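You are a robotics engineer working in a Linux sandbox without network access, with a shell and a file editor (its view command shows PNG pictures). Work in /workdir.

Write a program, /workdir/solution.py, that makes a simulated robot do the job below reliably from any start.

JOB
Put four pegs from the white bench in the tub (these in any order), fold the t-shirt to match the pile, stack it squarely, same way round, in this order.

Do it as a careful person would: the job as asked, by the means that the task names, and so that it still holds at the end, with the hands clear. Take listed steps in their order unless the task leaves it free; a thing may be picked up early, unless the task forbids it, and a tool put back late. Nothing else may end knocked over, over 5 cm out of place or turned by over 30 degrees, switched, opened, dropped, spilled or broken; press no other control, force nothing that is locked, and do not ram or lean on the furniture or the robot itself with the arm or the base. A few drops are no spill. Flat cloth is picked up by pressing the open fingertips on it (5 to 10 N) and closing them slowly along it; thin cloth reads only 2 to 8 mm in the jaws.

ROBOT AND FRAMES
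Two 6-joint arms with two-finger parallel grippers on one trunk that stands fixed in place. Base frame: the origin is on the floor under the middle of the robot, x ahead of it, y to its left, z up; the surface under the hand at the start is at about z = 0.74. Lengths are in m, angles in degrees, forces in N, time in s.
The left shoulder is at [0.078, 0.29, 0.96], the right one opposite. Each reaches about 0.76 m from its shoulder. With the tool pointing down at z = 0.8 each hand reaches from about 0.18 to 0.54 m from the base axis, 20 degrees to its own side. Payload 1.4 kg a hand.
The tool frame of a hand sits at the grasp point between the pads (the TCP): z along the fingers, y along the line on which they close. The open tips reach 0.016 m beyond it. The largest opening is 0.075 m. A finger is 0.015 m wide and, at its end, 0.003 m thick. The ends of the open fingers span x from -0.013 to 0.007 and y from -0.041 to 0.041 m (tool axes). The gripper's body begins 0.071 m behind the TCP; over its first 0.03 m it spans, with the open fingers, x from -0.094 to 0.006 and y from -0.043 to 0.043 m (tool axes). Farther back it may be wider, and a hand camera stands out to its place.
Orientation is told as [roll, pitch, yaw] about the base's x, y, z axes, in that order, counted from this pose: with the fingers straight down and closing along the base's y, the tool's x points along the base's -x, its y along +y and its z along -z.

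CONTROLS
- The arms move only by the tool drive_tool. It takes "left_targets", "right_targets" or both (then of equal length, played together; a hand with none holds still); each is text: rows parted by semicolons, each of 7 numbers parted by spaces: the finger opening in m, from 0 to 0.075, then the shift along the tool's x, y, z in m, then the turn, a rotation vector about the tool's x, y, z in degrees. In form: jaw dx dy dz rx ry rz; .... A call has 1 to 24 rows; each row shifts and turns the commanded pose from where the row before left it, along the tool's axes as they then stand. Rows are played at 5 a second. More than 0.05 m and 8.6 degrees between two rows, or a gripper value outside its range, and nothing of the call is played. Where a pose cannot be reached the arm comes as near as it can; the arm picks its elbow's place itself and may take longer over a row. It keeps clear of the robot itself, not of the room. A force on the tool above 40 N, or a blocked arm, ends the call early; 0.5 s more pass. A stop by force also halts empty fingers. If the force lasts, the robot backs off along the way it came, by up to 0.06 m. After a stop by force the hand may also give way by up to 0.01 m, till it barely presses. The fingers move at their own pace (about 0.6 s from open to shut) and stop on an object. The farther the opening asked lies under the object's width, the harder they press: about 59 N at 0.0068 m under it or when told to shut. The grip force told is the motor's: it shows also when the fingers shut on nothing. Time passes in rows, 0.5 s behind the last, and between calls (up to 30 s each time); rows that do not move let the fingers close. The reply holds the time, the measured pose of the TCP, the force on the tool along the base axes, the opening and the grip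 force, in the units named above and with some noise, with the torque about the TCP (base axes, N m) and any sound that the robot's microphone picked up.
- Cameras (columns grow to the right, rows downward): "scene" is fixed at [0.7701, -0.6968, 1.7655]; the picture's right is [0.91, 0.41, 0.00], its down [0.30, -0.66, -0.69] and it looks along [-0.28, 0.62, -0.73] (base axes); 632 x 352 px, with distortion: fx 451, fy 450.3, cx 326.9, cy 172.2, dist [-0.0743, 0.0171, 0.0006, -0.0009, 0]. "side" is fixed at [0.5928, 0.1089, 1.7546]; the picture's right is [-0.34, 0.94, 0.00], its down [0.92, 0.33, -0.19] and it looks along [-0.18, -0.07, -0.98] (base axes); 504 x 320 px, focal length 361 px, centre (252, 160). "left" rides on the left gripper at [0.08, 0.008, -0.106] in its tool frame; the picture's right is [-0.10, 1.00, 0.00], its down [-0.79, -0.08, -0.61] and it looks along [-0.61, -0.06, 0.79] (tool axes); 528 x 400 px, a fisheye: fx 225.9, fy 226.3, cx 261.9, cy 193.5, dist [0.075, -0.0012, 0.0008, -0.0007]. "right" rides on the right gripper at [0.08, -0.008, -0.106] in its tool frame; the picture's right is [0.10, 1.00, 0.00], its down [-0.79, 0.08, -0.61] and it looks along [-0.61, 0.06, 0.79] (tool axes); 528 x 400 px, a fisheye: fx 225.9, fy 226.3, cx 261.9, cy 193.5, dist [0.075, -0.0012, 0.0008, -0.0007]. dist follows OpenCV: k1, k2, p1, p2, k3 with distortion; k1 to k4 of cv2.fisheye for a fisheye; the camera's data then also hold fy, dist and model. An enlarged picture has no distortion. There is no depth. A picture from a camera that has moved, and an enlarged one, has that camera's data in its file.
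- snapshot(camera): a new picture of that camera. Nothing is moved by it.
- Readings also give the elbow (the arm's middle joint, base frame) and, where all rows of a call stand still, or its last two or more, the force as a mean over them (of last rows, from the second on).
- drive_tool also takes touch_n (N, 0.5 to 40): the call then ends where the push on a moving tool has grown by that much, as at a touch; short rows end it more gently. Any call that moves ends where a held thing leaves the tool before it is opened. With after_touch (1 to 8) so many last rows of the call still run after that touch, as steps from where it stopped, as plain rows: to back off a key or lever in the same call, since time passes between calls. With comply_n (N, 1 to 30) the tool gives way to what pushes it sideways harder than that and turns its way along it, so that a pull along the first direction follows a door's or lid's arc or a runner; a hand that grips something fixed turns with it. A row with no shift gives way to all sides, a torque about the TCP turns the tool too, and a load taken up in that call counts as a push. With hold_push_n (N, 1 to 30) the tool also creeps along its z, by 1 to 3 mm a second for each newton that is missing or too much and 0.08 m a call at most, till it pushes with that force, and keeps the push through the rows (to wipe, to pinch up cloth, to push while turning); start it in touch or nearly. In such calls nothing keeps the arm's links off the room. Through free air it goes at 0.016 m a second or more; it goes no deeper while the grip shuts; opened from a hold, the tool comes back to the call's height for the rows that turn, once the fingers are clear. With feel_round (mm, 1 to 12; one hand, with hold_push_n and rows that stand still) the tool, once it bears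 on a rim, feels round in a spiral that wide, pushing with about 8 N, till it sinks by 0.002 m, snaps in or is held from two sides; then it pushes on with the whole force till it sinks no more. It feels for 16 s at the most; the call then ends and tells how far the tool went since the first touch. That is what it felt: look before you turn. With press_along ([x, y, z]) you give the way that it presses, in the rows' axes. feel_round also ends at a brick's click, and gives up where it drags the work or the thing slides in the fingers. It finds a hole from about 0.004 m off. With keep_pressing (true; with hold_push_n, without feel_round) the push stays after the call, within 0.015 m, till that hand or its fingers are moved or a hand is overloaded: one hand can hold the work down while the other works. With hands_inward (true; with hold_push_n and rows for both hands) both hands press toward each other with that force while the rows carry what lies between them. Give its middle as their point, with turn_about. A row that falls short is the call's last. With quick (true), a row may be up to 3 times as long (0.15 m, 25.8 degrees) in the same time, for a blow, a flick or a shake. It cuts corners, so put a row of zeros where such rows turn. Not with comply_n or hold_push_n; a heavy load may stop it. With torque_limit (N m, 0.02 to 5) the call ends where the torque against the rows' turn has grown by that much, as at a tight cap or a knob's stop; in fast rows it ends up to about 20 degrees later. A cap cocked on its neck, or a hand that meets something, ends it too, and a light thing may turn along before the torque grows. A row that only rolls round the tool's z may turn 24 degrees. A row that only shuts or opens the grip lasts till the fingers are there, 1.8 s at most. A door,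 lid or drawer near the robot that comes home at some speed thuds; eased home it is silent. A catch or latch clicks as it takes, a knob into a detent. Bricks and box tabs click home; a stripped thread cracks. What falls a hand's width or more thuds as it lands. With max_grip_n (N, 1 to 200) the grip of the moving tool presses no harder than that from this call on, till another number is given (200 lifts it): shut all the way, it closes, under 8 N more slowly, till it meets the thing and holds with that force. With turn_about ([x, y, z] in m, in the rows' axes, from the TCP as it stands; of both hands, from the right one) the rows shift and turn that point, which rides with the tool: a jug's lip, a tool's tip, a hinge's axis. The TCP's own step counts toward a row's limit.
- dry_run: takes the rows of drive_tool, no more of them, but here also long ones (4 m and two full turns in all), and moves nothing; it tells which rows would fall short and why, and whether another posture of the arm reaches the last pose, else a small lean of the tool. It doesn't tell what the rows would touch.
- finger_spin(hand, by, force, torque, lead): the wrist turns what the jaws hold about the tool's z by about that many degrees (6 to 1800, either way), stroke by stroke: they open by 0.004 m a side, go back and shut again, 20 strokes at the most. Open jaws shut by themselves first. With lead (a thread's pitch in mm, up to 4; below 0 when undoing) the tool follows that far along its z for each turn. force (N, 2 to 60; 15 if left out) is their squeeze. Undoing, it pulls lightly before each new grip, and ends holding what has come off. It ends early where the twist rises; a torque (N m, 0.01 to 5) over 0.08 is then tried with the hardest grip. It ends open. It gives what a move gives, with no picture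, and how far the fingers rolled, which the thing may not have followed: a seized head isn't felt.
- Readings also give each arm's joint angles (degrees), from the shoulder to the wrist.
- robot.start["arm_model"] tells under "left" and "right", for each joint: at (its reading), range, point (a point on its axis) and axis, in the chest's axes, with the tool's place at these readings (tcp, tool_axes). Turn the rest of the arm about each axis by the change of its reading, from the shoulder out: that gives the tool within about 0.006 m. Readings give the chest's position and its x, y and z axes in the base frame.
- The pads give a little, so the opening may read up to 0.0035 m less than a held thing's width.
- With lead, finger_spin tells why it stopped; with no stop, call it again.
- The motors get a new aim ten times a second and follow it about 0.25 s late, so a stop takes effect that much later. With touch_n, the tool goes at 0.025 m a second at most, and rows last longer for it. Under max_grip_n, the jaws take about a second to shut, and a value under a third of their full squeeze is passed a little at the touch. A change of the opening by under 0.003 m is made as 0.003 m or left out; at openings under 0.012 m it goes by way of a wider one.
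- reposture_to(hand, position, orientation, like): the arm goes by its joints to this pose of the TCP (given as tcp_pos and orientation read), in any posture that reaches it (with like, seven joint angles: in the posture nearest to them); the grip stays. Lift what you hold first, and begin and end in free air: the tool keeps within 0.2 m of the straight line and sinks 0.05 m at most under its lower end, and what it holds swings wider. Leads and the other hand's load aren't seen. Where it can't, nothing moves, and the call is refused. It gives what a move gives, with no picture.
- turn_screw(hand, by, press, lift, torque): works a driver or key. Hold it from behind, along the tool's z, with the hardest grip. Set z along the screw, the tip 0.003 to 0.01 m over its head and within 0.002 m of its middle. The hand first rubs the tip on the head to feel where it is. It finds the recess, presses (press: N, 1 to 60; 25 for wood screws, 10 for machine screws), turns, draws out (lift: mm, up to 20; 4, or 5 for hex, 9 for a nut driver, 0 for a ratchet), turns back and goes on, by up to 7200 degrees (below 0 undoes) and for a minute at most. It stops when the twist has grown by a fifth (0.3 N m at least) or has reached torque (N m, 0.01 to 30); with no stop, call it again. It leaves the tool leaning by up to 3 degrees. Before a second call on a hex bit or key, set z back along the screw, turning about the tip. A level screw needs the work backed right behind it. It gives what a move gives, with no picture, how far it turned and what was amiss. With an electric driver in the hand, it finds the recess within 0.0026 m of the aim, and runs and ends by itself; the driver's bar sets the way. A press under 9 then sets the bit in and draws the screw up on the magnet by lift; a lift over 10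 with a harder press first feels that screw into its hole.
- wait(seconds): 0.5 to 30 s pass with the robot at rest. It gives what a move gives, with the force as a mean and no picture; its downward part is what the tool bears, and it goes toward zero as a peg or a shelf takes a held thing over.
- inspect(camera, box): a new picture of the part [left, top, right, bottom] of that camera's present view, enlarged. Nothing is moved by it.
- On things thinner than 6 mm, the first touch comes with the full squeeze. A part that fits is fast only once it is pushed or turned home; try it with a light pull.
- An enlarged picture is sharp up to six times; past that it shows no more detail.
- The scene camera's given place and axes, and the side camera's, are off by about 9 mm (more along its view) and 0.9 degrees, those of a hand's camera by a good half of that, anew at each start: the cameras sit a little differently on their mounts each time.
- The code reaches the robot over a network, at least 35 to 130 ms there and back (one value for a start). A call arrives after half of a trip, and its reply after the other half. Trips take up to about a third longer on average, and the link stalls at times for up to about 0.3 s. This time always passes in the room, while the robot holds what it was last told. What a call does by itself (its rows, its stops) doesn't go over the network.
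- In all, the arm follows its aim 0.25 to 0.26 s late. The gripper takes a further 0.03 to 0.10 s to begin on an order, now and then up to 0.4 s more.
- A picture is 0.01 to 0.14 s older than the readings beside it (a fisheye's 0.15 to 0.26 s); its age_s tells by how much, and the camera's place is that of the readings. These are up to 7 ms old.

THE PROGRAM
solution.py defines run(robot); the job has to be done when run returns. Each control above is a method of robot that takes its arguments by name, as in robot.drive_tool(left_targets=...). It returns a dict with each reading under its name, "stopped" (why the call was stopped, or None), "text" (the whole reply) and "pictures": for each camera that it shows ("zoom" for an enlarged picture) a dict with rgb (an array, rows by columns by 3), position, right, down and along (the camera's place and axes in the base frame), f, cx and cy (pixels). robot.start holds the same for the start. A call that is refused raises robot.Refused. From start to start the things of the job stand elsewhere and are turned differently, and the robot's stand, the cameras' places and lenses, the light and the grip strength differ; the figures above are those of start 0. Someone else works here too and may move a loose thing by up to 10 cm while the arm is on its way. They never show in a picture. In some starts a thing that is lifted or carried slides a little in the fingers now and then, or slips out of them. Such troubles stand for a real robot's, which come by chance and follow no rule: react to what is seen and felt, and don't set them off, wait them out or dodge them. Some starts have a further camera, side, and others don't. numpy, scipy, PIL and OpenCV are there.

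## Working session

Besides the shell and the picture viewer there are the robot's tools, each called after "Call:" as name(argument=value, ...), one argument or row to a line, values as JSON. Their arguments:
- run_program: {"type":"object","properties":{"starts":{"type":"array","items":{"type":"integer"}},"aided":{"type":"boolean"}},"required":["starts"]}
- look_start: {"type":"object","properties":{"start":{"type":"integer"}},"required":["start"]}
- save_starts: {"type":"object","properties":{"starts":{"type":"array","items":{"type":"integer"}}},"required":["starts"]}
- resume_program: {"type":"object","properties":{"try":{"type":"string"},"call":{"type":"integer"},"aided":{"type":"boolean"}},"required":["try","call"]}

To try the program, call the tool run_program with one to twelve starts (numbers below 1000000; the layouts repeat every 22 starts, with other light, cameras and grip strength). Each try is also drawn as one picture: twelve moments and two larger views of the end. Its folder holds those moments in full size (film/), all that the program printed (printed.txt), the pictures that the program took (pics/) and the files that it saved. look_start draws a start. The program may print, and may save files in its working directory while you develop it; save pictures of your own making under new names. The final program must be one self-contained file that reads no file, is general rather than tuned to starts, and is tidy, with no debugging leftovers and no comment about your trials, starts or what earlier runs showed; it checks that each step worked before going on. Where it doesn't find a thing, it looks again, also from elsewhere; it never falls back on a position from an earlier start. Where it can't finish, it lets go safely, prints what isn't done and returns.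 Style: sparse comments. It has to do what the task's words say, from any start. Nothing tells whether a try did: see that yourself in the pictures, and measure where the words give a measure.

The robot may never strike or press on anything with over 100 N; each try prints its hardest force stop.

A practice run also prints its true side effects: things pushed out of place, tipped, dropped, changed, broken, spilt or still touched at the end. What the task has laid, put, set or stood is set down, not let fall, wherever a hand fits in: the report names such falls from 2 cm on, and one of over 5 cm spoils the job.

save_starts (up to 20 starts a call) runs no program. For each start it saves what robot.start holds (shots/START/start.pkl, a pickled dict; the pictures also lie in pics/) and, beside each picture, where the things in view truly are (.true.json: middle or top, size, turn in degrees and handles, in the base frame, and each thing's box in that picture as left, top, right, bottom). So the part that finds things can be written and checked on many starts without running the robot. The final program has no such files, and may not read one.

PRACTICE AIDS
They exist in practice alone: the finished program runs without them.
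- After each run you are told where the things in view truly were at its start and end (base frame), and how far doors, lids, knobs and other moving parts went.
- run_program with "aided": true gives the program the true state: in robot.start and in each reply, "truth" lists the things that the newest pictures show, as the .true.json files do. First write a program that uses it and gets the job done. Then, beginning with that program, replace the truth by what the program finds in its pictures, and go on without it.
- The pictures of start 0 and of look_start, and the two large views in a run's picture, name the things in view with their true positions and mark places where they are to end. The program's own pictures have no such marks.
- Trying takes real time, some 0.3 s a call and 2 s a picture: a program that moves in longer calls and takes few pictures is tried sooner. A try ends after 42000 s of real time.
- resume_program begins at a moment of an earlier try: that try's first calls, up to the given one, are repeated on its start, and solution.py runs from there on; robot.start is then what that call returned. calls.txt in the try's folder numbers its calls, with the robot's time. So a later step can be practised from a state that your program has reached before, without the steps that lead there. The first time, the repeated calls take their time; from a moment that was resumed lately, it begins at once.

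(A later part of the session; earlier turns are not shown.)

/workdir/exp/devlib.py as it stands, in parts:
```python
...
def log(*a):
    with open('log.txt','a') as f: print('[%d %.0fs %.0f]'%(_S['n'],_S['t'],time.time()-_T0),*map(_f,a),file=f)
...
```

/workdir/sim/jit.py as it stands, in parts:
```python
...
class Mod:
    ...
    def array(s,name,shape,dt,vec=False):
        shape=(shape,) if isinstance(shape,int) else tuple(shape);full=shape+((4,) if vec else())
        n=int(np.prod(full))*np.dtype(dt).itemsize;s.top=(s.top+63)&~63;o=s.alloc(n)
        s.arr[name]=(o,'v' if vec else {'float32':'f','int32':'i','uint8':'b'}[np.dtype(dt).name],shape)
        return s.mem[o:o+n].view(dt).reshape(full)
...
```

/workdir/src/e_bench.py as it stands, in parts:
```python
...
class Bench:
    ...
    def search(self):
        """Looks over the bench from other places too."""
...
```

```bash
cd /workdir; export OPENBLAS_NUM_THREADS=1; python3 - <<'EOF'
import re,glob,numpy as np
np.set_printoptions(precision=3,suppress=True,linewidth=200)
D={}
for f in sorted(glob.glob('runs/04[03]_*/log.txt')):
    last=None
    for l in open(f):
        m=re.search(r'choice (\w+) (\[\[.*\]\]) (\S+)',l)
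        if m and m[3]!='None': last=m[1],np.array(eval(m[2]))
        m=re.search(r'pinched (\[\[.*?\]\]) (\[.*?\]) (\[.*?\])',l)
        if m and last:
            t=np.array(eval(m[1]))
            if len(t)==2: D.setdefault(last[0],[]).append((f[14:17],last[1][0],t[0,:2]-last[1][0],t[1,:2]-last[1][1],eval(m[2]),eval(m[3])))
            last=None
for r in D['side']: print(*r)
for k,v in D.items(): print(k,len(v),np.mean([r[2] for r in v],0),np.std([r[2] for r in v],0),np.mean([r[3] for r in v],0),np.std([r[3] for r in v],0))
EOF
sed -n 150,212p src/c_body.py; grep -n "def begin" -A22 src/c_body.py; grep -n "def swing" -A28 src/c_body.py; sed -n 80,90p runs/043_start503/log.txt | cut -c1-200
```

```text
400 [ 0.299 -0.096] [ 0.003 -0.016] [ 0.009 -0.003] [0.0032, 0.0035] [11.2, 6.1]
401 [ 0.273 -0.085] [-0.001 -0.012] [ 0.007 -0.004] [0.0032, 0.0026] [10.2, 3.5]
402 [ 0.307 -0.097] [ 0.002 -0.016] [ 0.008 -0.005] [0.0044, 0.0029] [10.9, 5.2]
403 [ 0.314 -0.07 ] [-0.002 -0.007] [ 0.012 -0.007] [0.002, 0.002] [7.0, 5.5]
404 [ 0.307 -0.089] [ 0.02  -0.012] [0.012 0.001] [0.0043, 0.0035] [4.9, 6.0]
405 [ 0.313 -0.094] [-0.003 -0.005] [ 0.011 -0.004] [0.0043, 0.003] [10.9, 6.8]
406 [ 0.324 -0.075] [-0.001 -0.015] [ 0.008 -0.006] [0.0039, 0.0027] [10.7, 4.9]
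407 [ 0.308 -0.082] [-0.002 -0.014] [ 0.01  -0.006] [0.0032, 0.0015] [8.7, 4.0]
407 [ 0.311 -0.076] [ 0.002 -0.011] [ 0.012 -0.009] [0.0046, 0.0029] [9.7, 4.5]
408 [ 0.34  -0.076] [-0.     0.003] [ 0.009 -0.004] [0.0037, 0.002] [9.0, 5.1]
409 [ 0.296 -0.066] [-0.002 -0.013] [ 0.014 -0.006] [0.0031, 0.0024] [11.5, 5.1]
410 [ 0.291 -0.097] [-0.002 -0.012] [ 0.007 -0.006] [0.0034, 0.0028] [8.5, 5.2]
411 [ 0.31  -0.082] [-0.002 -0.016] [ 0.009 -0.005] [0.0031, 0.0036] [9.5, 6.7]
502 [ 0.309 -0.082] [-0.001 -0.005] [ 0.009 -0.005] [0.0044, 0.0029] [7.9, 3.1]
503 [ 0.307 -0.092] [-0.023 -0.011] [ 0.011 -0.004] [0.0, 0.0025] [11.4, 5.0]
503 [ 0.331 -0.081] [-0.045 -0.027] [ 0.013 -0.02 ] [0.0501, 0.0496] [0.6, 0.4]
503 [ 0.337 -0.076] [ 0.007 -0.023] [ 0.01  -0.004] [0.0034, 0.0031] [6.7, 8.3]
504 [ 0.312 -0.082] [ 0.005 -0.016] [ 0.008 -0.005] [0.0038, 0.0035] [11.3, 5.6]
505 [ 0.312 -0.085] [-0.002 -0.007] [ 0.009 -0.006] [0.0049, 0.0026] [9.8, 5.9]
505 [ 0.323 -0.066] [ 0.003 -0.012] [ 0.011 -0.004] [0.0036, 0.0039] [11.6, 4.6]
505 [ 0.315 -0.082] [ 0.005 -0.01 ] [ 0.011 -0.001] [0.0031, 0.0031] [10.0, 6.6]
505 [ 0.307 -0.063] [ 0.005 -0.013] [ 0.009 -0.006] [0.0023, 0.0031] [11.7, 7.3]
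505 [ 0.313 -0.064] [-0.002 -0.001] [ 0.013 -0.004] [0.0039, 0.0026] [11.2, 6.8]
506 [ 0.295 -0.097] [ 0.002 -0.017] [ 0.011 -0.005] [0.0036, 0.0023] [9.1, 4.7]
507 [ 0.314 -0.069] [-0.002 -0.009] [ 0.007 -0.003] [0.004, 0.0027] [8.2, 5.1]
507 [ 0.31  -0.078] [-0.005 -0.009] [ 0.008 -0.004] [0.0025, 0.004] [8.5, 4.9]
508 [ 0.313 -0.086] [-0.004 -0.013] [ 0.011 -0.005] [0.004, 0.0028] [8.9, 5.0]
510 [ 0.315 -0.08 ] [-0.004 -0.004] [ 0.012 -0.004] [0.0041, 0.0025] [10.9, 6.3]
511 [ 0.312 -0.087] [ 0.001 -0.014] [ 0.011 -0.001] [0.0034, 0.0034] [10.2, 5.2]
516 [ 0.315 -0.081] [ 0.001 -0.018] [ 0.007 -0.005] [0.0048, 0.0034] [10.1, 4.9]
517 [ 0.312 -0.065] [ 0.004 -0.01 ] [ 0.013 -0.006] [0.0044, 0.0019] [6.5, 6.7]
521 [ 0.324 -0.102] [ 0.001 -0.015] [ 0.007 -0.004] [0.0025, 0.0022] [7.0, 6.0]
any 86 [ 0.005 -0.001] [0.008 0.007] [0.005 0.   ] [0.006 0.006]
sleeves 27 [0.005 0.001] [0.006 0.004] [ 0.002 -0.003] [0.006 0.002]
hem 31 [0.008 0.001] [0.005 0.006] [ 0.008 -0.003] [0.002 0.003]
side 32 [-0.001 -0.012] [0.01  0.006] [ 0.01  -0.005] [0.002 0.003]
crease 69 [0.003 0.006] [0.003 0.003] [-0.    -0.007] [0.002 0.002]
                yield np.c_[yaw, slants], trial[np.minimum(room, 7).argmax(0), np.arange(len(yaw))]

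    def plan(self, paths, jaw=0.05, flips=(0, 180)):
        """Poses through the stations of each hand, the other being parked; None if there are none."""
        hands = list(paths)
        tips, firm, tie = (np.stack([[s[k] for s in paths[h]] for h in hands], 1).astype(float) for k in (0, 2, 3))
        if max(norm(tips[:, i, :2] - self.arm[h].base).max() for i, h in enumerate(hands)) > 0.76:
            return None
        guesses = list(itertools.product(*(self.first_guesses(h, paths[h], flips) for h in hands)))
        count, size = len(tips), 3 * len(hands)
        wish, x = np.array(guesses).transpose(2, 0, 3, 1, 4).reshape(2, -1, count * size)
        steps = tie.reshape(-1, 1)[size:] * (np.eye(count * size)[size:] - np.eye(count * size)[:-size])
        spring = np.diag(firm.ravel() ** 2) + steps.T @ steps
        nudges = np.vstack([np.zeros(size), 0.1 * np.eye(size)]).reshape(-1, 1, 1, len(hands), 3)
        best, lowest = None, np.full(len(x), np.inf)
        for stride in np.geomspace(22, 1.5, 20):
            slack = self.slack(hands, tips, x.reshape(-1, count, len(hands), 3) + nudges, jaw)
            strain = strain_of(slack, max(stride / 4, 1))
            pull = (x - wish) @ spring
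            cost = (pull * (x - wish)).sum(1) + (strain_of(slack[0], 1) ** 2).sum((1, 2))
            for k in np.flatnonzero(slack[0].min((1, 2)) > -0.5):
                if best is None or cost[k] < best[0]:
                    best = cost[k], x[k].copy()
            slope = (strain[1:] - strain[0]).transpose(1, 2, 0, 3) / 0.1
            matrix = np.tile(spring + 2e-4 * np.eye(count * size), (len(x), 1, 1))
            for k in range(count):
                part = slice(k * size, (k + 1) * size)
                matrix[:, part, part] += slope[:, k] @ np.swapaxes(slope[:, k], 1, 2)
            step = np.linalg.solve(matrix, (pull + apply(slope, strain[0]).reshape(len(x), -1))[..., None])[..., 0]
            x = x - step * np.minimum(1, stride / (abs(step).max(1, keepdims=True) + 1e-9))
            lowest = np.minimum(lowest, cost)
            going = (abs(step).max(1) > 0.7) & ((stride > 10) | (lowest < 3 * (best[0] if best else 100) + 5))
            x, wish, lowest = x[going], wish[going], lowest[going]
            if not len(x):
                break
        if best is None or best[0] > 150:
            return None
        axes = tool_axes(best[1].reshape(count, -1, 3))
        return Plan(best[0], {h: list(zip(tips[:, i] - TIP * axes[:, i, :, 2], axes[:, i]))
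                              for i, h in enumerate(hands)})

    def drive(self, rows, **options):
        """One call with rows for one hand or both; tells whether all of them ran."""
        order, last, aim = dict(self.order), dict(self.row), dict(self.aim)
        for hand, path in rows.items():
            arm, text = self.arm[hand], []
            aims = arm.solve(np.array([row.pos for row in path]), np.array([row.axes for row in path]))[0]
            aims = np.clip(aims, arm.range[:, 0] + 1, arm.range[:, 1] - 1)
            leads = [row.press * arm.pressing(q) if row.press else 0 * q for row, q in zip(path, aims)]
            for pos, axes, row in zip(*self.model[hand].forward(aims + leads), path):
                last_pos, last_axes = order[hand]
                shift, spin = last_axes.T @ (pos - last_pos), turn_of(last_axes.T @ axes)
                if norm(shift) > 0.0499 or norm(spin) > 8.55:
                    options["quick"] = True
                if last[hand].jaw and not row.jaw:
                    self.picked_at[hand] = row
                order[hand], last[hand] = (pos, axes), row
                text.append(" ".join("%.5f" % v for v in (row.jaw, *shift, *spin)))
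            aim[hand] = aims[-1]
            _S[hand] = aims  #DEV
            options[hand + "_targets"] = "; ".join(text)
        self.call("drive_tool", **options)
        self.order, self.row, self.aim = order, last, aim
365:    def begin(self, plan, jaw=None, station=0):
366-        """Swings to a station of a plan, and parks the hand that has no part in it."""
367-        return self.swing({h: self.body.arm[h].solve(*plan.poses[h][station])[0] if h in plan.poses else PARK
368-                           for h in HANDS}, {h: jaw for h in plan.poses if jaw is not None})
369-
370-    def park(self):
371-        return self.swing(dict.fromkeys(HANDS, PARK), {h: 0.015 for h in HANDS if self.last(h).jaw}).pause(1)
372-
373-    def attempt(self, **options):
374-        count = len(self.rows["left"]) - 1
375-        return not count or all(self.body.drive({h: [self.rows[h][k] for k in part] for h in self.moving}, **options)
376-                                for part in np.array_split(np.arange(1, count + 1), -(-count // 24)))
377-
378-    def play(self, **options):
379-        if not self.attempt(**options):
380-            raise Failure("a movement was stopped (%s)" % (self.body.now["stopped"] or "out of reach"))
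322:    def swing(self, goals, jaws=()):
323-        """Takes the hands by their joints to these joint angles, bending round what is in the way."""
324-        body, share = self.body, np.linspace(0, 1, 21)[:, None]
325-        first = {h: body.arm[h].solve(*self.last(h)[:2])[0] for h in HANDS}
326-        jaws = {h: jaws[h] if h in jaws else self.last(h).jaw for h in HANDS}
327-        goals = {h: q for h, q in goals.items() if abs(q - first[h]).max() > 0.3 or jaws[h] != self.last(h).jaw}
328-        if not goals:
329-            return self
330-        dice, best = np.random.default_rng(0), (-np.inf, None)
331-        for sizes in (np.zeros(5), np.linspace(4, 20, 25), np.linspace(15, 45, 50)):
332-            ways, stagger = dict(first), np.resize([0, 0.25, -0.25, 0.5, -0.5], (len(sizes), 1, 1)) * (len(goals) - 1)
333-            for h, goal in goals.items():
334-                done = np.clip((share - np.maximum(SIGN[h] * stagger, 0)) / (1 - abs(stagger)), 0, 1)
335-                bulge = dice.normal([-0.2, -0.5, 0, -0.2, 0, 0], [0.6, 0.4, 0.6, 0.6, 0.4, 0.4], (len(sizes), 1, 6))
336-                ways[h] = first[h] + (goal - first[h]) * done + bulge * sizes[:, None, None] * np.sin(np.pi * done)
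337-                ways[h] = np.clip(ways[h], body.arm[h].range[:, 0] + [1, 1, 8, 1, 1, 1], body.arm[h].range[:, 1] - 1)
338-            gaps = body.gaps(ways, jaws)
339-            ahead = [body.arm[h].outreach(ways[h])[..., None] - 0.03 for h in goals]
340-            gaps = np.concatenate([gap for h in goals for gap in gaps[h]] + ahead, -1)
341-            grown = 0.1 * np.maximum(share - abs(stagger), 0)
342-            need = np.minimum(np.minimum(gaps[:, :1] + grown, gaps[:, -1:] + grown[:, ::-1]), 0.035)
343-            spare = np.minimum((gaps - need).min((1, 2)) + 0.012, 0)
344-            if spare.max() > best[0]:
345-                best = spare.max(), {h: ways[h][spare.argmax()] for h in goals}
346-            if best[0] >= 0:
347-                break
348-        if sizes[0] > 10: log("swing", best[0])  #DEV
349-        if best[0] < -0.02:
350-            raise Failure("there is no clear way for the arm")
[150 227s 1414] STEP Shirt.work loose
[150 227s 1414] choice sleeves [[0.5746, 0.1123], [0.3147, -0.2348]] 1.7276
[151 233s 1474] pinched [[0.5816, 0.1148, 0.7409], [0.3098, -0.2387, 0.7409]] [0.0048, 0.0039] [6.3, 9.9]
[152 236s 1535] stretch 0.4376 0.4325
[153 236s 1554] stretch 0.4933 0.4822
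[154 238s 1573] stretch 0.5268 0.5031
[161 246s 1669] seen [['tub', array([0.481, 0.38 ]), -180], ['pile', array([ 0.473, -0.52 ]), 7]] 0.757
[161 246s 1669] STEP Shirt.work loose
[161 246s 1669] choice hem [[0.5832, 0.163], [0.583, -0.1498]] 1.9289
[162 251s 1715] pinched [[0.5892, 0.1656, 0.7405], [0.5911, -0.1501, 0.7421]] [0.0025, 0.0031] [6.3, 5.7]
[163 254s 1764] stretch 0.3167 0.3148
```

```bash
cd /workdir; ls; wc -l src/*.py; cat final.sh; cat tmp/ed.py
```

```text
__pycache__
build.sh
dev.py
exp
fake.py
faketest.py
final.sh
mkres.py
mkwhich.py
mont.py
old
pc.py
pics
pv.py
runs
rv.py
shots
show.py
sim
solution.py
sq.py
src
start0
sv.py
tmp
v
   185 src/a_kin.py
    58 src/b_cam.py
   380 src/c_body.py
   329 src/d_see.py
   201 src/e_bench.py
   219 src/f_pegs.py
   118 src/g_shape.py
   111 src/h_hold.py
   221 src/i_shirt.py
   243 src/j_stack.py
    83 src/k_job.py
  2148 total
#!/bin/bash
cd /workdir; for f in src/[a-y]_*.py; do cat $f; printf '\n\n'; done | grep -v '#DEV$' | sed -e :a -e '/^\n*$/{$d;N;ba' -e '}' > ${1:-solution.py}
python3 -m py_compile ${1:-solution.py}; wc -l ${1:-solution.py}; date
def sub(f,a,b,n=1):
    p='/workdir/'+(f if '/' in f else 'src/'+f+'.py');s=open(p).read();assert s.count(a)>=1,(f,a[:70]);assert n!=1 or s.count(a)==1,('many',f,a[:70]);open(p,'w').write(s.replace(a,b))
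def cut(f,a,b,new):
    p='/workdir/'+(f if '/' in f else 'src/'+f+'.py');s=open(p).read();i=s.index(a);j=s.index(b,i) if b else len(s);open(p,'w').write(s[:i]+new+s[j:])
```

```bash
cd /workdir; cat src/j_stack.py
```

```text
# ---------------------------------------------------------------- stacking

TOWING = (0.1, 0.008, 0.008)
# The lengths of the handles of the tow's Bezier curve, as shares of its chord.
TOW_HANDLES = ((0.35, 0.225), (0.25, 0.2), (0.15, 0.175), (0.05, 0.15))
TOW_INSETS = (0.035, 0.042, 0.049, 0.056)
# How far the cloth yields before the packet follows: in a long tow, and in a short tug.
TOW_SLACK = 0.014
TUG_SLACK = 0.004
# How far behind the gripped spot the point lies about which a dragged packet turns.
DRAWBAR = 0.16
PACKET_HALF = np.array([0.121, 0.107])
PACKET_HEIGHT = 0.015
REFOLD_UNTIL = 1250
AROUND = way(np.arange(0, 360, 10))


def trailed(packet, grip, pull):
    """Where a packet gets to when the gripped spot is drawn straight on by so much."""
    askew = np.tan(np.radians(packet.yaw + heading(grip) - heading(pull)) / 2) * np.exp(-norm(pull) / DRAWBAR)
    yaw = heading(pull) + 2 * np.degrees(np.arctan(askew)) - heading(grip)
    return Frame(Frame(packet.world(grip) + pull, yaw).world(-grip), yaw)


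def towpath(packet, pile, grip, handles):
    """Places for the gripped spot, and how far the packet has turned at each; it follows like a trailer."""
    # After a slight bend the packet lags behind the path's heading, which therefore has to turn a little farther.
    overturn = np.interp(wrap(pile.yaw - packet.yaw), [-125, -60], [0, -3])
    headings = way(np.array([packet.yaw, pile.yaw + overturn]) + heading(grip))
    first, last = np.array([packet.world(grip), pile.world(grip + TOW_SLACK * unit(grip))]) - DRAWBAR * headings
    lead, trail = norm(last - first) * np.array(handles)[:, None] * headings
    knots, share = [first, first + lead, last - trail, last], np.linspace(0, 1, 200)[:, None]
    axle = sum(weight * share ** k * (1 - share) ** (3 - k) * knots[k] for k, weight in enumerate((1, 3, 3, 1)))
    ahead = unit(np.gradient(axle, axis=0, edge_order=2))
    track = axle + DRAWBAR * ahead
    done = np.r_[0, np.cumsum(norm(np.diff(track, axis=0)))]
    marks = np.searchsorted(done, np.linspace(0, done[-1] - 1e-6, 15))
    return track[marks], wrap(heading(ahead[marks]) - heading(ahead[0]))


def tow_heights(track, pile):
    """The corner is held high where the fold climbs the pile, lest it shove it, and is then laid down gradually."""
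    to_go = np.r_[np.cumsum(norm(np.diff(track, axis=0))[::-1])[::-1], 0]
    return np.minimum(np.interp(distance_to(track, pile, PILE_HALF), [0.06, 0.19], [PILE_TOP + 0.085, BENCH + 0.018]),
                      PILE_TOP + np.interp(to_go, [0, 0.005, 0.05, 0.22], [0.015, 0.028, 0.028, 0.085]))


def misalignment(packet, pile):
    """How far the packet's corners are from where they would be if it lay squarely on the pile."""
    return abs(pile.local(packet.world(corners_of(PILE_HALF))) - corners_of(PILE_HALF)).max()


def extents(points):
    return (points @ AROUND.T).max(0)


def nudged(frame, shift, spin, misfit):
    """Shifts and turns a frame, by about so much, to make a misfit small."""
    def moved(x):
        return Frame(frame.world(x[:2] * shift), frame.yaw + x[2] * spin)

    return moved(optimize.least_squares(lambda x: np.r_[x, misfit(moved(x))], np.zeros(3)).x)


def roughness(sight, frame, z):
    """How sharply creased the cloth looks between the print, at this frame, and the collar."""
    pixels = sight.project(at(frame.world(Grid((0.06, -0.07), (0.116, 0.06), 0.002).xy), z)).astype(np.float32)
    shade = cv2.GaussianBlur(cv2.remap(sight.colour[1].copy(), pixels, None, cv2.INTER_LINEAR), (0, 0), 1.2)
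    return np.percentile(np.hypot(*np.gradient(np.log(shade + 0.01)))[3:-3, 3:-3], 90)


class Stack:
    """Tows the packet by a corner of its fold up onto the pile; it never hangs, so it stays folded."""

    def __init__(self, shirt):
        self.shirt, self.bench, self.body = shirt, shirt.bench, shirt.body
        self.packet = self.half = self.emblem = self.corners = self.bare_pile = None
        self.misses = self.pulls = self.lifts = self.refolds = 0
        self.neat = self.square = self.done = False

    def work(self):
        """Looks at the packet and draws it on, until it lies squarely on the pile."""
        may_refold = self.body.now["time_s"] < REFOLD_UNTIL
        if not self.pulls:
            self.size_up()
            if self.emblem and (self.neat and self.misses < 4 or not may_refold):
                return self.pull(self.tows())
            return self.start_over()
        overhang, smooth = self.locate()
        off = max(misalignment(self.packet, self.bench.pile), overhang + 0.002)
        self.square = smooth and off < 0.029
        if smooth and self.pulls + self.misses < 6 and off > 0.016 + 0.002 * (self.pulls + self.misses):
            if ways := [*self.tows(), *self.tugs()]:
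                return self.pull(ways)
        self.done = self.square or not may_refold or self.lifts > 4
        return None if self.done else self.take_off()

    def start_over(self):
        log("start over")  #DEV
        self.shirt.stage, self.bench.pile_covered, self.neat = "loose", False, False
        self.misses, self.pulls, self.refolds = 0, 0, self.refolds + 1

    def from_above(self, xy, rim, top):
        """The right hand's view from above a place, the cloth whose rim is that high, and the prints on its top."""
        sight, grid = self.bench.look_down("right", at(xy, top)), Grid(xy - 0.3, xy + 0.3, 0.002)
        self.bench.sights.append(sight)  #DEV
        blobs = grid.blobs(morph(footprint([sight], "garment", grid, [rim]) > 0.5, cv2.MORPH_OPEN, 2), 0.015)
        if not blobs:
            raise Failure("there is no cloth where it was seen before")
        cloth = min(blobs, key=lambda blob: norm(grid.xy[blob].mean(0) - xy))
        prints = [Frame(sight.ground(sight.project(at(mark.frame.origin, MARK_HEIGHT["print"])), top),
                        mark.frame.yaw - 90)
                  for mark in sight.marks(["print"])]
        hull = filled(cloth, convex=True)
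        for mark in prints:
            cloth |= hull & grid.within(mark, (0.07, 0.11))
        return sight, Shape(grid, hull), grid.outline(filled(morph(cloth, cv2.MORPH_CLOSE, 10))).points, prints

    def size_up(self):
        """Measures the pile and the packet, and whether the packet is neat, face up and of the pile's size."""
        bench = self.bench
        _, shape, outline, _ = self.from_above(bench.pile.origin, PILE_TOP - 0.011, PILE_TOP)
        box = squared(shape, bench.pile.yaw)
        log("pile", bench.pile.origin, bench.pile.yaw, box.frame.origin, box.frame.yaw, box.half)  #DEV
        if abs(box.half - PILE_HALF).max() < 0.015 and box.excess < 0.015:
            bench.pile, self.bare_pile = box.frame, (box.frame, box.frame.local(outline))
        else:
            self.bare_pile = bench.pile, corners_of(PILE_HALF - 0.008)
        guess = squared(Shape(bench.grid, bench.shirt), 90).frame
        _, shape, _, prints = self.from_above(guess.origin, BENCH + 0.008, BENCH + PACKET_HEIGHT)
        box = squared(shape, guess.yaw)
        due = Frame(box.frame.world([PRINT_PLACE, 0]), box.frame.yaw)
        mark = next((mark for mark in prints if beyond(mark.origin, due, 0.06) < 0), None)
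        log("packet", box.frame.origin, box.frame.yaw, box.half, box.excess, box.fill, [(box.frame.local(m.origin), wrap(m.yaw - box.frame.yaw, 180)) for m in prints])  #DEV
        draw(box.frame.world(corners_of(box.half)), "packet", self.bench)  #DEV
        self.emblem, self.neat = None, False
        if mark:
            # A collar that lies turned back opens out on the way, and the packet is then longer by this much.
            extra = max(box.frame.local(mark.origin)[0] - PRINT_PLACE + PILE_HALF[0] - box.half[0], 0)
            self.packet, self.half = Frame(box.frame.world([extra / 2, 0]), box.frame.yaw), box.half + [extra / 2, 0]
            self.emblem = Frame(self.packet.local(mark.origin), np.clip(wrap(mark.yaw - box.frame.yaw, 180), -5, 2))
            fold = box.frame.world(corners_of(box.half)[[2, 1]])
            self.corners = self.packet.local([shape.corner_near(corner) for corner in fold])
            flaws = [*abs(self.half - PACKET_HALF) / 0.01, box.excess / 0.016,
                     (1 - box.fill) / 0.08, abs(self.emblem.origin[1]) / 0.03]
            self.neat = max(flaws) < 1 + 0.08 * self.refolds
            log("flaws", self.half, np.array(flaws), roughness(bench.sights[-1], Frame(mark.origin, box.frame.yaw), BENCH + PACKET_HEIGHT))  #DEV

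    def locate(self):
        """Finds the packet by its print; tells how far cloth overhangs the pile, and whether the top is smooth."""
        bench = self.bench
        share = np.interp(norm(self.packet.origin - bench.pile.origin), [0.1, 0.22], [1, 0])
        floor = BENCH + share * (PILE_TOP - BENCH)
        middle = (bench.pile if share == 1 else self.packet).origin
        sight, _, outline, prints = self.from_above(middle, floor, floor + PACKET_HEIGHT)
        if not prints:
            draw(self.packet.world(corners_of(PILE_HALF)), "lies", self.bench)  #DEV
            return np.inf, False
        mark = min(prints, key=lambda mark: norm(self.packet.local(mark.origin) - self.emblem.origin))
        mark = Frame(mark.origin, self.packet.yaw + wrap(mark.yaw - self.emblem.yaw - self.packet.yaw, 180))
        self.packet = Frame(mark.world(-self.emblem.origin), mark.yaw)
        if share == 1:
            self.overlay(extents(outline))
        log("lies", len(prints), bench.pile.local(self.packet.origin), wrap(self.packet.yaw - bench.pile.yaw), wrap(mark.yaw - bench.pile.yaw), "off", misalignment(self.packet, bench.pile), bench.pile.local(outline).min(0), bench.pile.local(outline).max(0), "pile moved", self.bare_pile[0].local(bench.pile.origin), wrap(bench.pile.yaw - self.bare_pile[0].yaw), "rough", roughness(sight, mark, floor + PACKET_HEIGHT))  #DEV
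        draw(self.packet.world(corners_of(self.half)), "lies", self.bench)  #DEV
        return beyond(outline, bench.pile, PILE_HALF).max(), roughness(sight, mark, floor + PACKET_HEIGHT) < 0.072

    def overlay(self, seen):
        """Shifts the pile until it lies within the cloth seen, and the packet until the two together make that up."""
        pile, rim = self.bare_pile
        self.bench.pile = nudged(pile, 0.006, 1.8,
                                 lambda frame: np.maximum(extents(frame.world(rim)) - seen - 0.002, 0) / 0.002)
        under, core = extents(self.bench.pile.world(rim)), corners_of(self.half - 0.02)
        self.packet = nudged(self.packet, 0.003, 2,
                             lambda frame: (np.maximum(under, extents(frame.world(core)) + 0.02) - seen) / 0.012)

    def grip(self, corner, least):
        """A spot inside a corner of the fold, and how far inside, where the finger will not bear on the pile's edge."""
        for inset in TOW_INSETS[min(least + self.misses, 3):]:
            spot = corner - inset * unit(np.sign(corner))
            if abs(beyond(self.packet.world(spot), self.bench.pile, PILE_HALF)) > 0.026:
                break
        return spot, inset

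    def floor(self, place):
        return BENCH if distance_to(place, self.bench.pile, PILE_HALF) > 0.005 else PILE_TOP + 0.003

    def tows(self):
        """Ways to bring the packet onto the pile from afar; the later ones need less reach."""
        pile, packet, (grip, inset) = self.bench.pile, self.packet, self.grip(self.corners[0], 0)
        if norm(packet.origin - pile.origin) < 0.11:
            return []
        return [(grip, inset, *towpath(packet, pile, grip, handles)) for handles in TOW_HANDLES]

    def tugs(self):
        """Straight pulls outward at either corner of the fold that square the packet up, the better one first."""
        pile, packet, options = self.bench.pile, self.packet, []
        for grip, inset in (self.grip(corner, 1) for corner in self.corners):
            fan = way(packet.yaw + heading(grip) + np.arange(-60, 61, 15))
            pulls = fan * np.geomspace(0.004, 0.12, 24)[:, None, None]
            pull = min(pulls.reshape(-1, 2), key=lambda pull: misalignment(trailed(packet, grip, pull), pile))
            end, start = trailed(packet, grip, pull), packet.world(grip)
            if misalignment(end, pile) < misalignment(packet, pile) - 0.005 and beyond(start, pile, PILE_HALF) < -0.016:
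                track = np.linspace(start, start + pull + TUG_SLACK * unit(pull), 3)
                turns = np.linspace(0, wrap(end.yaw - packet.yaw), 3)
                options.append((misalignment(end, pile), grip, inset, track, turns))
        log("tugs", [(o[0], o[1], o[2], self.packet.local(o[3][-1]) - o[1]) for o in options])  #DEV
        return [option[1:] for option in sorted(options, key=lambda option: option[0])]

    def pull(self, ways):
        """Draws the packet along the first of these ways that the right hand can follow."""
        pile = self.bench.pile
        self.misses += 1
        for grip, inset, track, turns in ways:
            pinch = Pinch(track[0], self.packet.yaw + heading(np.sign(grip)))
            course = leaving(at(track, tow_heights(track, pile))[:, None], 0.015 * way(pinch.outward + turns[-1]))
            hold = Hold(self.body, [pinch], course, ["right"], np.r_[turns, turns[-1], turns[-1]], LEVEL, TOWING,
                        self.floor(track[0]), inset)
            log("tow", hold.plan and hold.plan.cost, grip, pile.local(track[[0, -1]]).tolist(), turns[-1], hold.plan and wrap(yaw_of(hold.plan.poses["right"][-3]) - hold.twist[0]))  #DEV
            if hold.plan:
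                draw(self.packet.world(corners_of(PILE_HALF))); draw(np.array(course)[:, 0], "tow", self.bench)  #DEV
                hold.pinch(TWO_LAYERS)
                self.misses, self.pulls, self.square, self.bench.pile_covered = 0, self.pulls + 1, False, True
                arrived = hold.lift().take(hold.plan, 0, -3, speed=0.18 if len(track) > 3 else 0.06).attempt()
                reached = np.argmin(norm(track - hold.tips()[0, :2]))
                yaw = self.packet.yaw + turns[reached]
                self.packet = Frame(Frame(track[reached], yaw).world(-grip), yaw)
                if not arrived:
                    raise Failure("the pull at the folded shirt was cut short")
                return hold.release(Move(self.body), hold.plan)
        raise Failure("the right hand cannot draw the shirt squarely onto the pile")

    def take_off(self):
        """Lifts a shirt that does not lie right off the pile, to be folded again."""
        grip = self.packet.world(self.corners[1] * (0.6 - 0.22 * (self.lifts % 3)))
        self.lifts += 1
        course = leaving([at([grip], BENCH + 0.3), at([(0.45, -0.05)], BENCH + 0.25), at([(0.42, 0.1)], BENCH + 0.03)])
        hold = easiest(Hold(self.body, [Pinch(grip, self.body.arm["right"].bearing(grip) + spin)], course, ["right"],
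                            floor=self.floor(grip), inset=0.042) for spin in (70, 90, 110))
        draw([grip], "take off", self.bench)  #DEV
        hold.pinch()
        self.start_over()
        hold.release(hold.lift().take(hold.plan, 0, -3, speed=0.25), hold.plan)
```

```bash
cd /workdir; cat src/h_hold.py src/k_job.py; cat src/a_kin.py
```

```text
# ---------------------------------------------------------------- holding cloth

ARM_LENGTH = 0.732
PINCH_SWEEP = 0.018
PINCH_DEPTH = 0.002
PINCH_PRESS = 5.0
ONE_LAYER = 0.001
TWO_LAYERS = 0.002


class Miss(Failure):
    """A step failed before it had changed anything."""


def swivel(places):
    """How far the line between two hands is turned from straight across."""
    return wrap(heading(places[0] - places[1]) - 90) if len(places) > 1 else 0.0


def abreast(xy, z, span, turned=0.0):
    """Places for the two hands on either side of a point."""
    return at(np.asarray(xy) + np.outer([0.5, -0.5], span * way(90 + turned)), np.asarray(z, float))


def outstretched(body, y, z):
    """The farthest places ahead at which the two hands can hold cloth."""
    bases, (offset, height) = np.array([body.arm[h].base for h in HANDS]), body.arm["left"].shoulder
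    radius = offset + np.sqrt(ARM_LENGTH ** 2 - (z - height) ** 2)
    return at(np.c_[bases[:, 0] + np.sqrt(radius ** 2 - (y - bases[:, 1]) ** 2), y], z)


def arc(first, last, height, count=6):
    """A course over a bow of this height."""
    angles = np.linspace(0, np.pi, count + 1)[1:]
    return [first + (last - first) * (1 - np.cos(a)) / 2 + np.outer(height, UP) * np.sin(a) for a in angles]


def leaving(course, wipe=0.0):
    """Adds the way off the cloth; a level stroke first wipes the pinched edge flat."""
    step = at(wipe, 0.004) if np.any(wipe) else UP * 0.05
    return [*course, course[-1] + step, course[-1] + step + UP * 0.08]


class Hold:
    """A pinch on the cloth by one hand or both. Each step of a course has a place for each hand's fingertips."""

    def __init__(self, body, pinches, course, hands=HANDS, turns=0.0, firm=LEVEL,
                 guide=LOOSE, floor=BENCH, inset=INSET):
        points, outward = (np.array(column, float) for column in zip(*pinches))
        jaw = inset + PINCH_SWEEP
        self.body, self.hands, self.jaw, self.twist, self.plan = body, hands, jaw, outward - 90 - swivel(points), None
        ahead = [(places, turned, guide, SUPPLE) for places, turned in zip(course, np.broadcast_to(turns, len(course)))]
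        for first, flips in ((-1, (0, 180)), (0, (0,))):
            closing = way(self.twist + 90 + swivel(points))
            spots = points + closing * jaw / 2 * np.clip(1.5 * (closing * way(outward)).sum(1, keepdims=True), -1, 1)
            steps = [(at(spots, floor + 0.11), 0, LOOSE, SUPPLE), (at(spots, floor + 0.026), 0, LOOSE, STIFF),
                     (at(spots, floor - PINCH_DEPTH), 0, firm, RIGID),
                     (at(points, floor - PINCH_DEPTH), 0, LOOSE, RIGID)]
            plan = self.through(steps + ahead[first:], jaw, flips)
            if not plan:
                return
            self.twist = np.array([yaw_of(plan.poses[h][2]) for h in hands]) - swivel(points)
        self.approach, self.plan = (Plan(plan.cost, {h: plan.poses[h][part] for h in hands}) for part in np.s_[:4, 4:])

    def through(self, steps, jaw, flips=(0,)):
        return self.body.plan({h: [Station(places[i], self.twist[i] + swivel(places) + turned, firm, tie)
                                   for places, turned, firm, tie in steps]
                                   for i, h in enumerate(self.hands)}, jaw, flips)

    def onward(self, course):
        """A plan for a further course, from where the hands are."""
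        present = np.array([yaw_of(self.body.row[h]) for h in self.hands]) - swivel(self.tips())
        self.twist = present + np.clip(wrap(self.twist - present), -25, 25)
        plan = self.through([(places, 0, LOOSE, SUPPLE) for places in course], 0.03)
        if not plan:
            raise Failure("the hands cannot carry the cloth there")
        return plan

    def tips(self):
        return np.array([self.body.tip(h) for h in self.hands])

    def gripping(self, least=ONE_LAYER):
        return (np.array([self.body.width(h) for h in self.hands]) > least).all()

    def pinch(self, least=ONE_LAYER):
        """Presses the inner finger on the cloth, and sweeps the edge up against it with the outer one."""
        body, plan = self.body, self.approach
        move = Move(body).begin(plan, self.jaw).take(plan, 1, speed=0.25).take(plan, 2, speed=0.07)
        done = move.pause(1).press(self.hands, PINCH_PRESS + body.urge, 2).take(plan, 3, speed=0.028, jaw=0).attempt()
        log("pinched", self.tips().tolist(), [body.width(h) for h in self.hands], [body.force(h)[2] for h in self.hands])  #DEV
        held("pinch")  #DEV
        if not self.gripping():
            body.urge = min(body.urge + 1.5, 4.5)
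        if not (done and self.gripping(least)):
            raise Miss("the fingers did not get hold of the cloth")

    def lift(self):
        return Move(self.body).press(self.hands, 0)

    def release(self, move, plan):
        """Ends a movement by opening the fingers and leaving by the last two stations of its plan."""
        move.pause(1).grip(self.hands, 0.028, 2).pause(1)
        move.take(plan, -2, speed=0.14).take(plan, -1, speed=0.3).park().play()


def easiest(holds):
    holds = [hold for hold in holds if hold.plan]
    log("easiest", [hold.plan.cost for hold in holds])  #DEV
    if not holds:
        raise Miss("the hands cannot reach the cloth there")
    return min(holds, key=lambda hold: hold.plan.cost)
# ---------------------------------------------------------------- the job

PEGS = 4
SPREAD_UNTIL = 1500


class Job:
    """Chooses each step by what the last look at the bench shows, so that a step that failed is made up for."""

    def __init__(self, robot):
        self.body = Body(robot)
        self.bench = Bench(self.body)
        self.pegs, self.shirt = Pegs(self.bench), Shirt(self.bench)
        self.stack = Stack(self.shirt)
        self.tries, self.trouble = Counter(), "none"

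    def work(self):
        """The steps that are due, in their order, each with how often it may be taken."""
        bench, pegs, shirt = self.bench, self.pegs, self.shirt
        if not bench.eyes.errors:
            yield bench.get_bearings, 2
        if not (bench.tub and bench.pile) or bench.shirt is None and not bench.pile_covered:
            yield bench.search, 4
        if bench.tub and (pegs.stored < PEGS or not self.tries[shirt.work]):
            if bench.find_pegs():
                yield pegs.store_one, 18
            elif pegs.stored < PEGS:
                yield bench.search, 1
        if pegs.stored < PEGS and bench.pegs:
            return
        if bench.pile and (bench.shirt is not None or bench.pile_covered) and not self.stack.done:
            if bench.tub and pegs.tub_in_the_way():
                yield pegs.set_tub_aside, 5
            if not in_time(self): return  #DEV
            if shirt.stage == "packet":
                yield self.stack.work, 40
            elif shirt.stage != "loose" or self.body.now["time_s"] < SPREAD_UNTIL:
                yield shirt.work, 90

    def tidying(self):
        if not self.pegs.tub_is_home():
            yield (self.pegs.return_tub, 6) if self.bench.tub else (self.bench.search, 5)

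    def attempt(self, step):
        try:
            step()
        except Exception as trouble:
            log("FAIL", trouble if isinstance(trouble, Failure) else traceback.format_exc())  #DEV
            self.trouble = trouble
            with contextlib.suppress(Failure):
                self.body.let_go()

    def carry_out(self, steps):
        while step := next((step for step, limit in steps() if self.tries[step] < limit), None):
            self.tries[step] += 1
            log("STEP", step.__qualname__, self.shirt.stage); checkpoint(self)  #DEV
            self.attempt(step)
            if step != self.bench.search:
                self.attempt(self.bench.survey)

    def undone(self):
        if self.bench.pegs or self.pegs.stored < PEGS:
            yield "only %d pegs are known to be in the tub" % min(self.pegs.stored, PEGS - len(self.bench.pegs))
        if not self.bench.pile:
            yield "the pile was not found"
        if not self.stack.neat:
            yield "the t-shirt is not neatly folded"
        if not self.stack.square:
            yield "the t-shirt does not lie squarely on the pile"
        if not self.pegs.tub_is_home():
            yield "the tub is not back in its place"


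def run(robot):
    robot = Spy(robot)  #DEV
    job = Job(robot)
    prepare(job)  #DEV
    job.carry_out(job.work)
    job.carry_out(job.tidying)
    job.body.park()
    undone = "; ".join(job.undone())
    finish(job, undone)  #DEV
    print("Not done: %s. Last trouble: %s." % (undone, job.trouble) if undone else "The job is done.")
"""Puts the pegs in the tub, folds the t-shirt like those on the pile, and stacks it there."""

import contextlib
import itertools
from collections import Counter, namedtuple

import cv2
import numpy as np
from scipy import ndimage, optimize
from scipy.spatial import cKDTree
from scipy.spatial.transform import Rotation

HANDS = ("left", "right")
SIGN = {"left": 1.0, "right": -1.0}
OTHER = {"left": "right", "right": "left"}
UP = np.array([0.0, 0.0, 1.0])
DOWNWARD = np.diag([-1.0, 1.0, -1.0])
BENCH = 0.74
OPEN = 0.075
TIP = 0.016
JOINTS = [0, 1, 3, 4, 5, 6]
STRAIGHT = 12.0
STIFFNESS = np.array([75.0, 75, 75, 14, 14, 14])
HAND_BALLS = np.array([[-0.044, 0, -0.168, 0.036], [-0.048, 0, -0.11, 0.043],
                       [0.038, 0, -0.11, 0.012], [0.092, 0, -0.118, 0.02]])
CAMERA_BALLS = (13, 14)
FINGER_BALLS = np.array([[-0.078, 0.013, -0.063, 0.021], [-0.014, 0.013, -0.064, 0.021],
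                         [-0.009, 0.005, -0.026, 0.014], [-0.003, 0.001, 0.005, 0.011]])


class Failure(Exception):
    """A step could not be done."""


# ---------------------------------------------------------------- geometry

def unit(v):
    v = np.asarray(v, float)
    return v / (np.linalg.norm(v, axis=-1, keepdims=True) + 1e-12)


def norm(v):
    return np.linalg.norm(v, axis=-1)


def wrap(angle, period=360.0):
    return (angle + period / 2) % period - period / 2


def heading(v):
    v = np.asarray(v, float)
    return np.degrees(np.arctan2(v[..., 1], v[..., 0]))


def way(angle):
    return np.stack([np.cos(np.radians(angle)), np.sin(np.radians(angle))], -1)


def at(xy, z):
    xy = np.asarray(xy, float)
    return np.stack(np.broadcast_arrays(xy[..., 0], xy[..., 1], z), -1)


def turn(vector):
    vector = np.array(vector, float)
    return Rotation.from_rotvec(vector.reshape(-1, 3), degrees=True).as_matrix().reshape(vector.shape + (3,))


def turn_of(matrix):
    return Rotation.from_matrix(matrix).as_rotvec(degrees=True)


def apply(matrix, vector):
    return (matrix @ vector[..., None])[..., 0]


def facing(yaw, lean=0.0, toward=None):
    """Tool axes: fingers down, turned by yaw, then with the tips leant toward a heading."""
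    yaw, lean, toward = np.broadcast_arrays(yaw, lean, yaw if toward is None else toward)
    return turn(at(way(toward - 90), 0) * lean[..., None]) @ turn(UP * yaw[..., None]) @ DOWNWARD


class Frame:
    """A place and a heading on the bench; its own axes run ahead and to the left."""

    def __init__(self, origin, yaw):
        self.origin, self.yaw = np.array(origin[:2], float), float(wrap(yaw))
        self.axes = way([self.yaw, self.yaw + 90])

    def world(self, points):
        return np.asarray(points, float) @ self.axes + self.origin

    def local(self, points):
        return (np.asarray(points, float)[..., :2] - self.origin) @ self.axes.T


class Arm:
    """Kinematics of one arm, from the robot's arm model; all of it works on stacks of poses."""

    def __init__(self, model, chest):
        self.q0 = np.array(model["at"], float)[JOINTS]
        self.range = np.array(model["range"], float)[JOINTS]
        self.point = np.array(model["point"], float)[JOINTS] + chest
        self.axis = unit(np.array(model["axis"], float)[JOINTS])
        self.tcp0 = np.array(model["tcp"], float) + chest
        self.axes0 = Rotation.from_matrix(np.array(model["tool_axes"], float).T).as_matrix()
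        p, a = self.point, self.axis
        along = np.linalg.lstsq(np.c_[a[4], -a[5]], p[5] - p[4], rcond=None)[0][0]
        wrist = p[4] = p[4] + along * a[4]
        self.base = p[0][:2]
        self.offset = self.axes0.T @ (self.tcp0 - wrist)
        self.shoulder = np.array([norm(p[1][:2] - self.base), p[1][2]])
        self.links = [norm(p[2] - p[1]), norm(p[3] - p[2]), norm(wrist - p[3])]
        across = np.cross(UP, at(unit(wrist[:2] - self.base), 0))
        self.sense = np.sign([a[0][2], 1, 1, 1, a[4] @ np.cross(wrist - p[3], across), a[5] @ self.axes0[:, 2]])
        upper, fore, _ = self.links
        self.longest = np.sqrt(upper ** 2 + fore ** 2 + 2 * upper * fore * np.cos(np.radians(STRAIGHT)))
        self.zero = self.bias = np.zeros(6)
        self.zero = self.q0 - self.solve(self.tcp0, self.axes0)[0]
        knee = p[2] + 0.035 * unit(p[3] - p[2]) + 0.04 * np.cross(unit(p[3] - p[2]), across)
        self.flesh = {1: np.c_[np.linspace(p[1], p[2], 5)[1:], [0.048, 0.048, 0.048, 0.058]],
                      2: np.c_[np.linspace(knee, p[3], 6), [0.084, 0.055, 0.044, 0.042, 0.046, 0.051]],
                      3: np.c_[[wrist + 0.068 * a[4] * self.sense[4]], [0.044]]}

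    def chain(self, q):
        """The rotation and shift that each joint's link has made since the start."""
        rot, shift = np.eye(3), np.zeros(3)
        steps = turn(self.axis * (np.asarray(q) + self.bias - self.q0)[..., None])
        for point, step in zip(self.point, np.moveaxis(steps, -3, 0)):
            rot, shift = rot @ step, apply(rot, point - step @ point) + shift
            yield rot, shift

    def forward(self, q):
        rot, shift = list(self.chain(q))[-1]
        return rot @ self.tcp0 + shift, rot @ self.axes0

    def balls(self, q, jaw=OPEN):
        """Balls (x, y, z, radius) that cover the arm; the last four are the fingers' ends."""
        links = list(self.chain(q))
        finger = FINGER_BALLS + [0, jaw / 2, 0, 0]
        hand = np.vstack([HAND_BALLS, np.stack([finger, finger * [1, -1, 1, 1]], 1).reshape(-1, 4)])
        parts = {**self.flesh, 5: np.c_[self.tcp0 + hand[:, :3] @ self.axes0.T, hand[:, 3]]}
        centres = np.concatenate([part[:, :3] @ np.swapaxes(links[i][0], -1, -2) + links[i][1][..., None, :]
                                  for i, part in parts.items()], -2)
        radii = np.concatenate([part[:, 3:] for part in parts.values()])
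        return np.concatenate([centres, radii + 0 * centres[..., :1]], -1)

    def solve(self, pos, axes):
        """Joint readings for a pose, and the room (degrees) that each joint has left."""
        wrist = pos - axes @ self.offset
        flat = wrist[..., :2] - self.base
        radius = norm(flat) + 1e-9
        c, s = flat[..., 0] / radius, flat[..., 1] / radius
        x, z = ((c * v[..., 0] + s * v[..., 1], c * v[..., 1] - s * v[..., 0], v[..., 2])
                for v in (axes[..., 0], axes[..., 2]))
        pitch, side = np.arctan2(z[0], -z[2]), np.arcsin(np.clip(z[1], -1, 1))
        cp, sp = np.sin(pitch), np.cos(pitch)
        roll = np.arctan2(x[0] * z[1] * cp + x[1] * (z[2] * sp - z[0] * cp) - x[2] * z[1] * sp,
                          x[0] * sp + x[2] * cp)
        upper, fore, last = self.links
        r, h = radius - last * cp - self.shoulder[0], wrist[..., 2] + last * sp - self.shoulder[1]
        cos_bend = (r * r + h * h - upper ** 2 - fore ** 2) / (2 * upper * fore)
        bend = np.arccos(np.clip(cos_bend, -1, np.cos(np.radians(STRAIGHT - 2))))
        first = -np.arctan2(h, r) - np.arctan2(fore * np.sin(bend), upper + fore * np.cos(bend))
        raw = np.degrees(np.stack([np.arctan2(s, c), first, bend, np.pi / 2 - pitch - first - bend, side, roll], -1))
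        middle = self.range.mean(1)
        q = middle + wrap(self.zero + self.sense * raw - self.bias - middle)
        room = np.minimum(q - self.range[:, 0], self.range[:, 1] - q)
        room[..., 2] = np.minimum(2 + 500 * (self.longest - np.hypot(r, h)), self.range[2, 1] - q[..., 2])
        return q, room

    def outreach(self, q):
        """How far the wrist is ahead of the axis of the first joint."""
        pitches = np.cumsum(np.radians(q + self.bias - self.zero)[..., 1:4], -1)
        return self.shoulder[0] + np.cos(pitches) @ self.links

    def pressing(self, q):
        """By how much the joints' aims must lead them for the fingertips to press down with one newton."""
        pos, axes = self.forward(q)
        levers = [np.cross(rot @ axis, pos + TIP * axes[:, 2] - rot @ point - shift)[2]
                  for axis, point, (rot, shift) in zip(self.axis, self.point, self.chain(q))]
        return np.degrees(-np.array(levers) / STIFFNESS)

    def bearing(self, xy):
        return heading(np.asarray(xy)[..., :2] - self.base)
```

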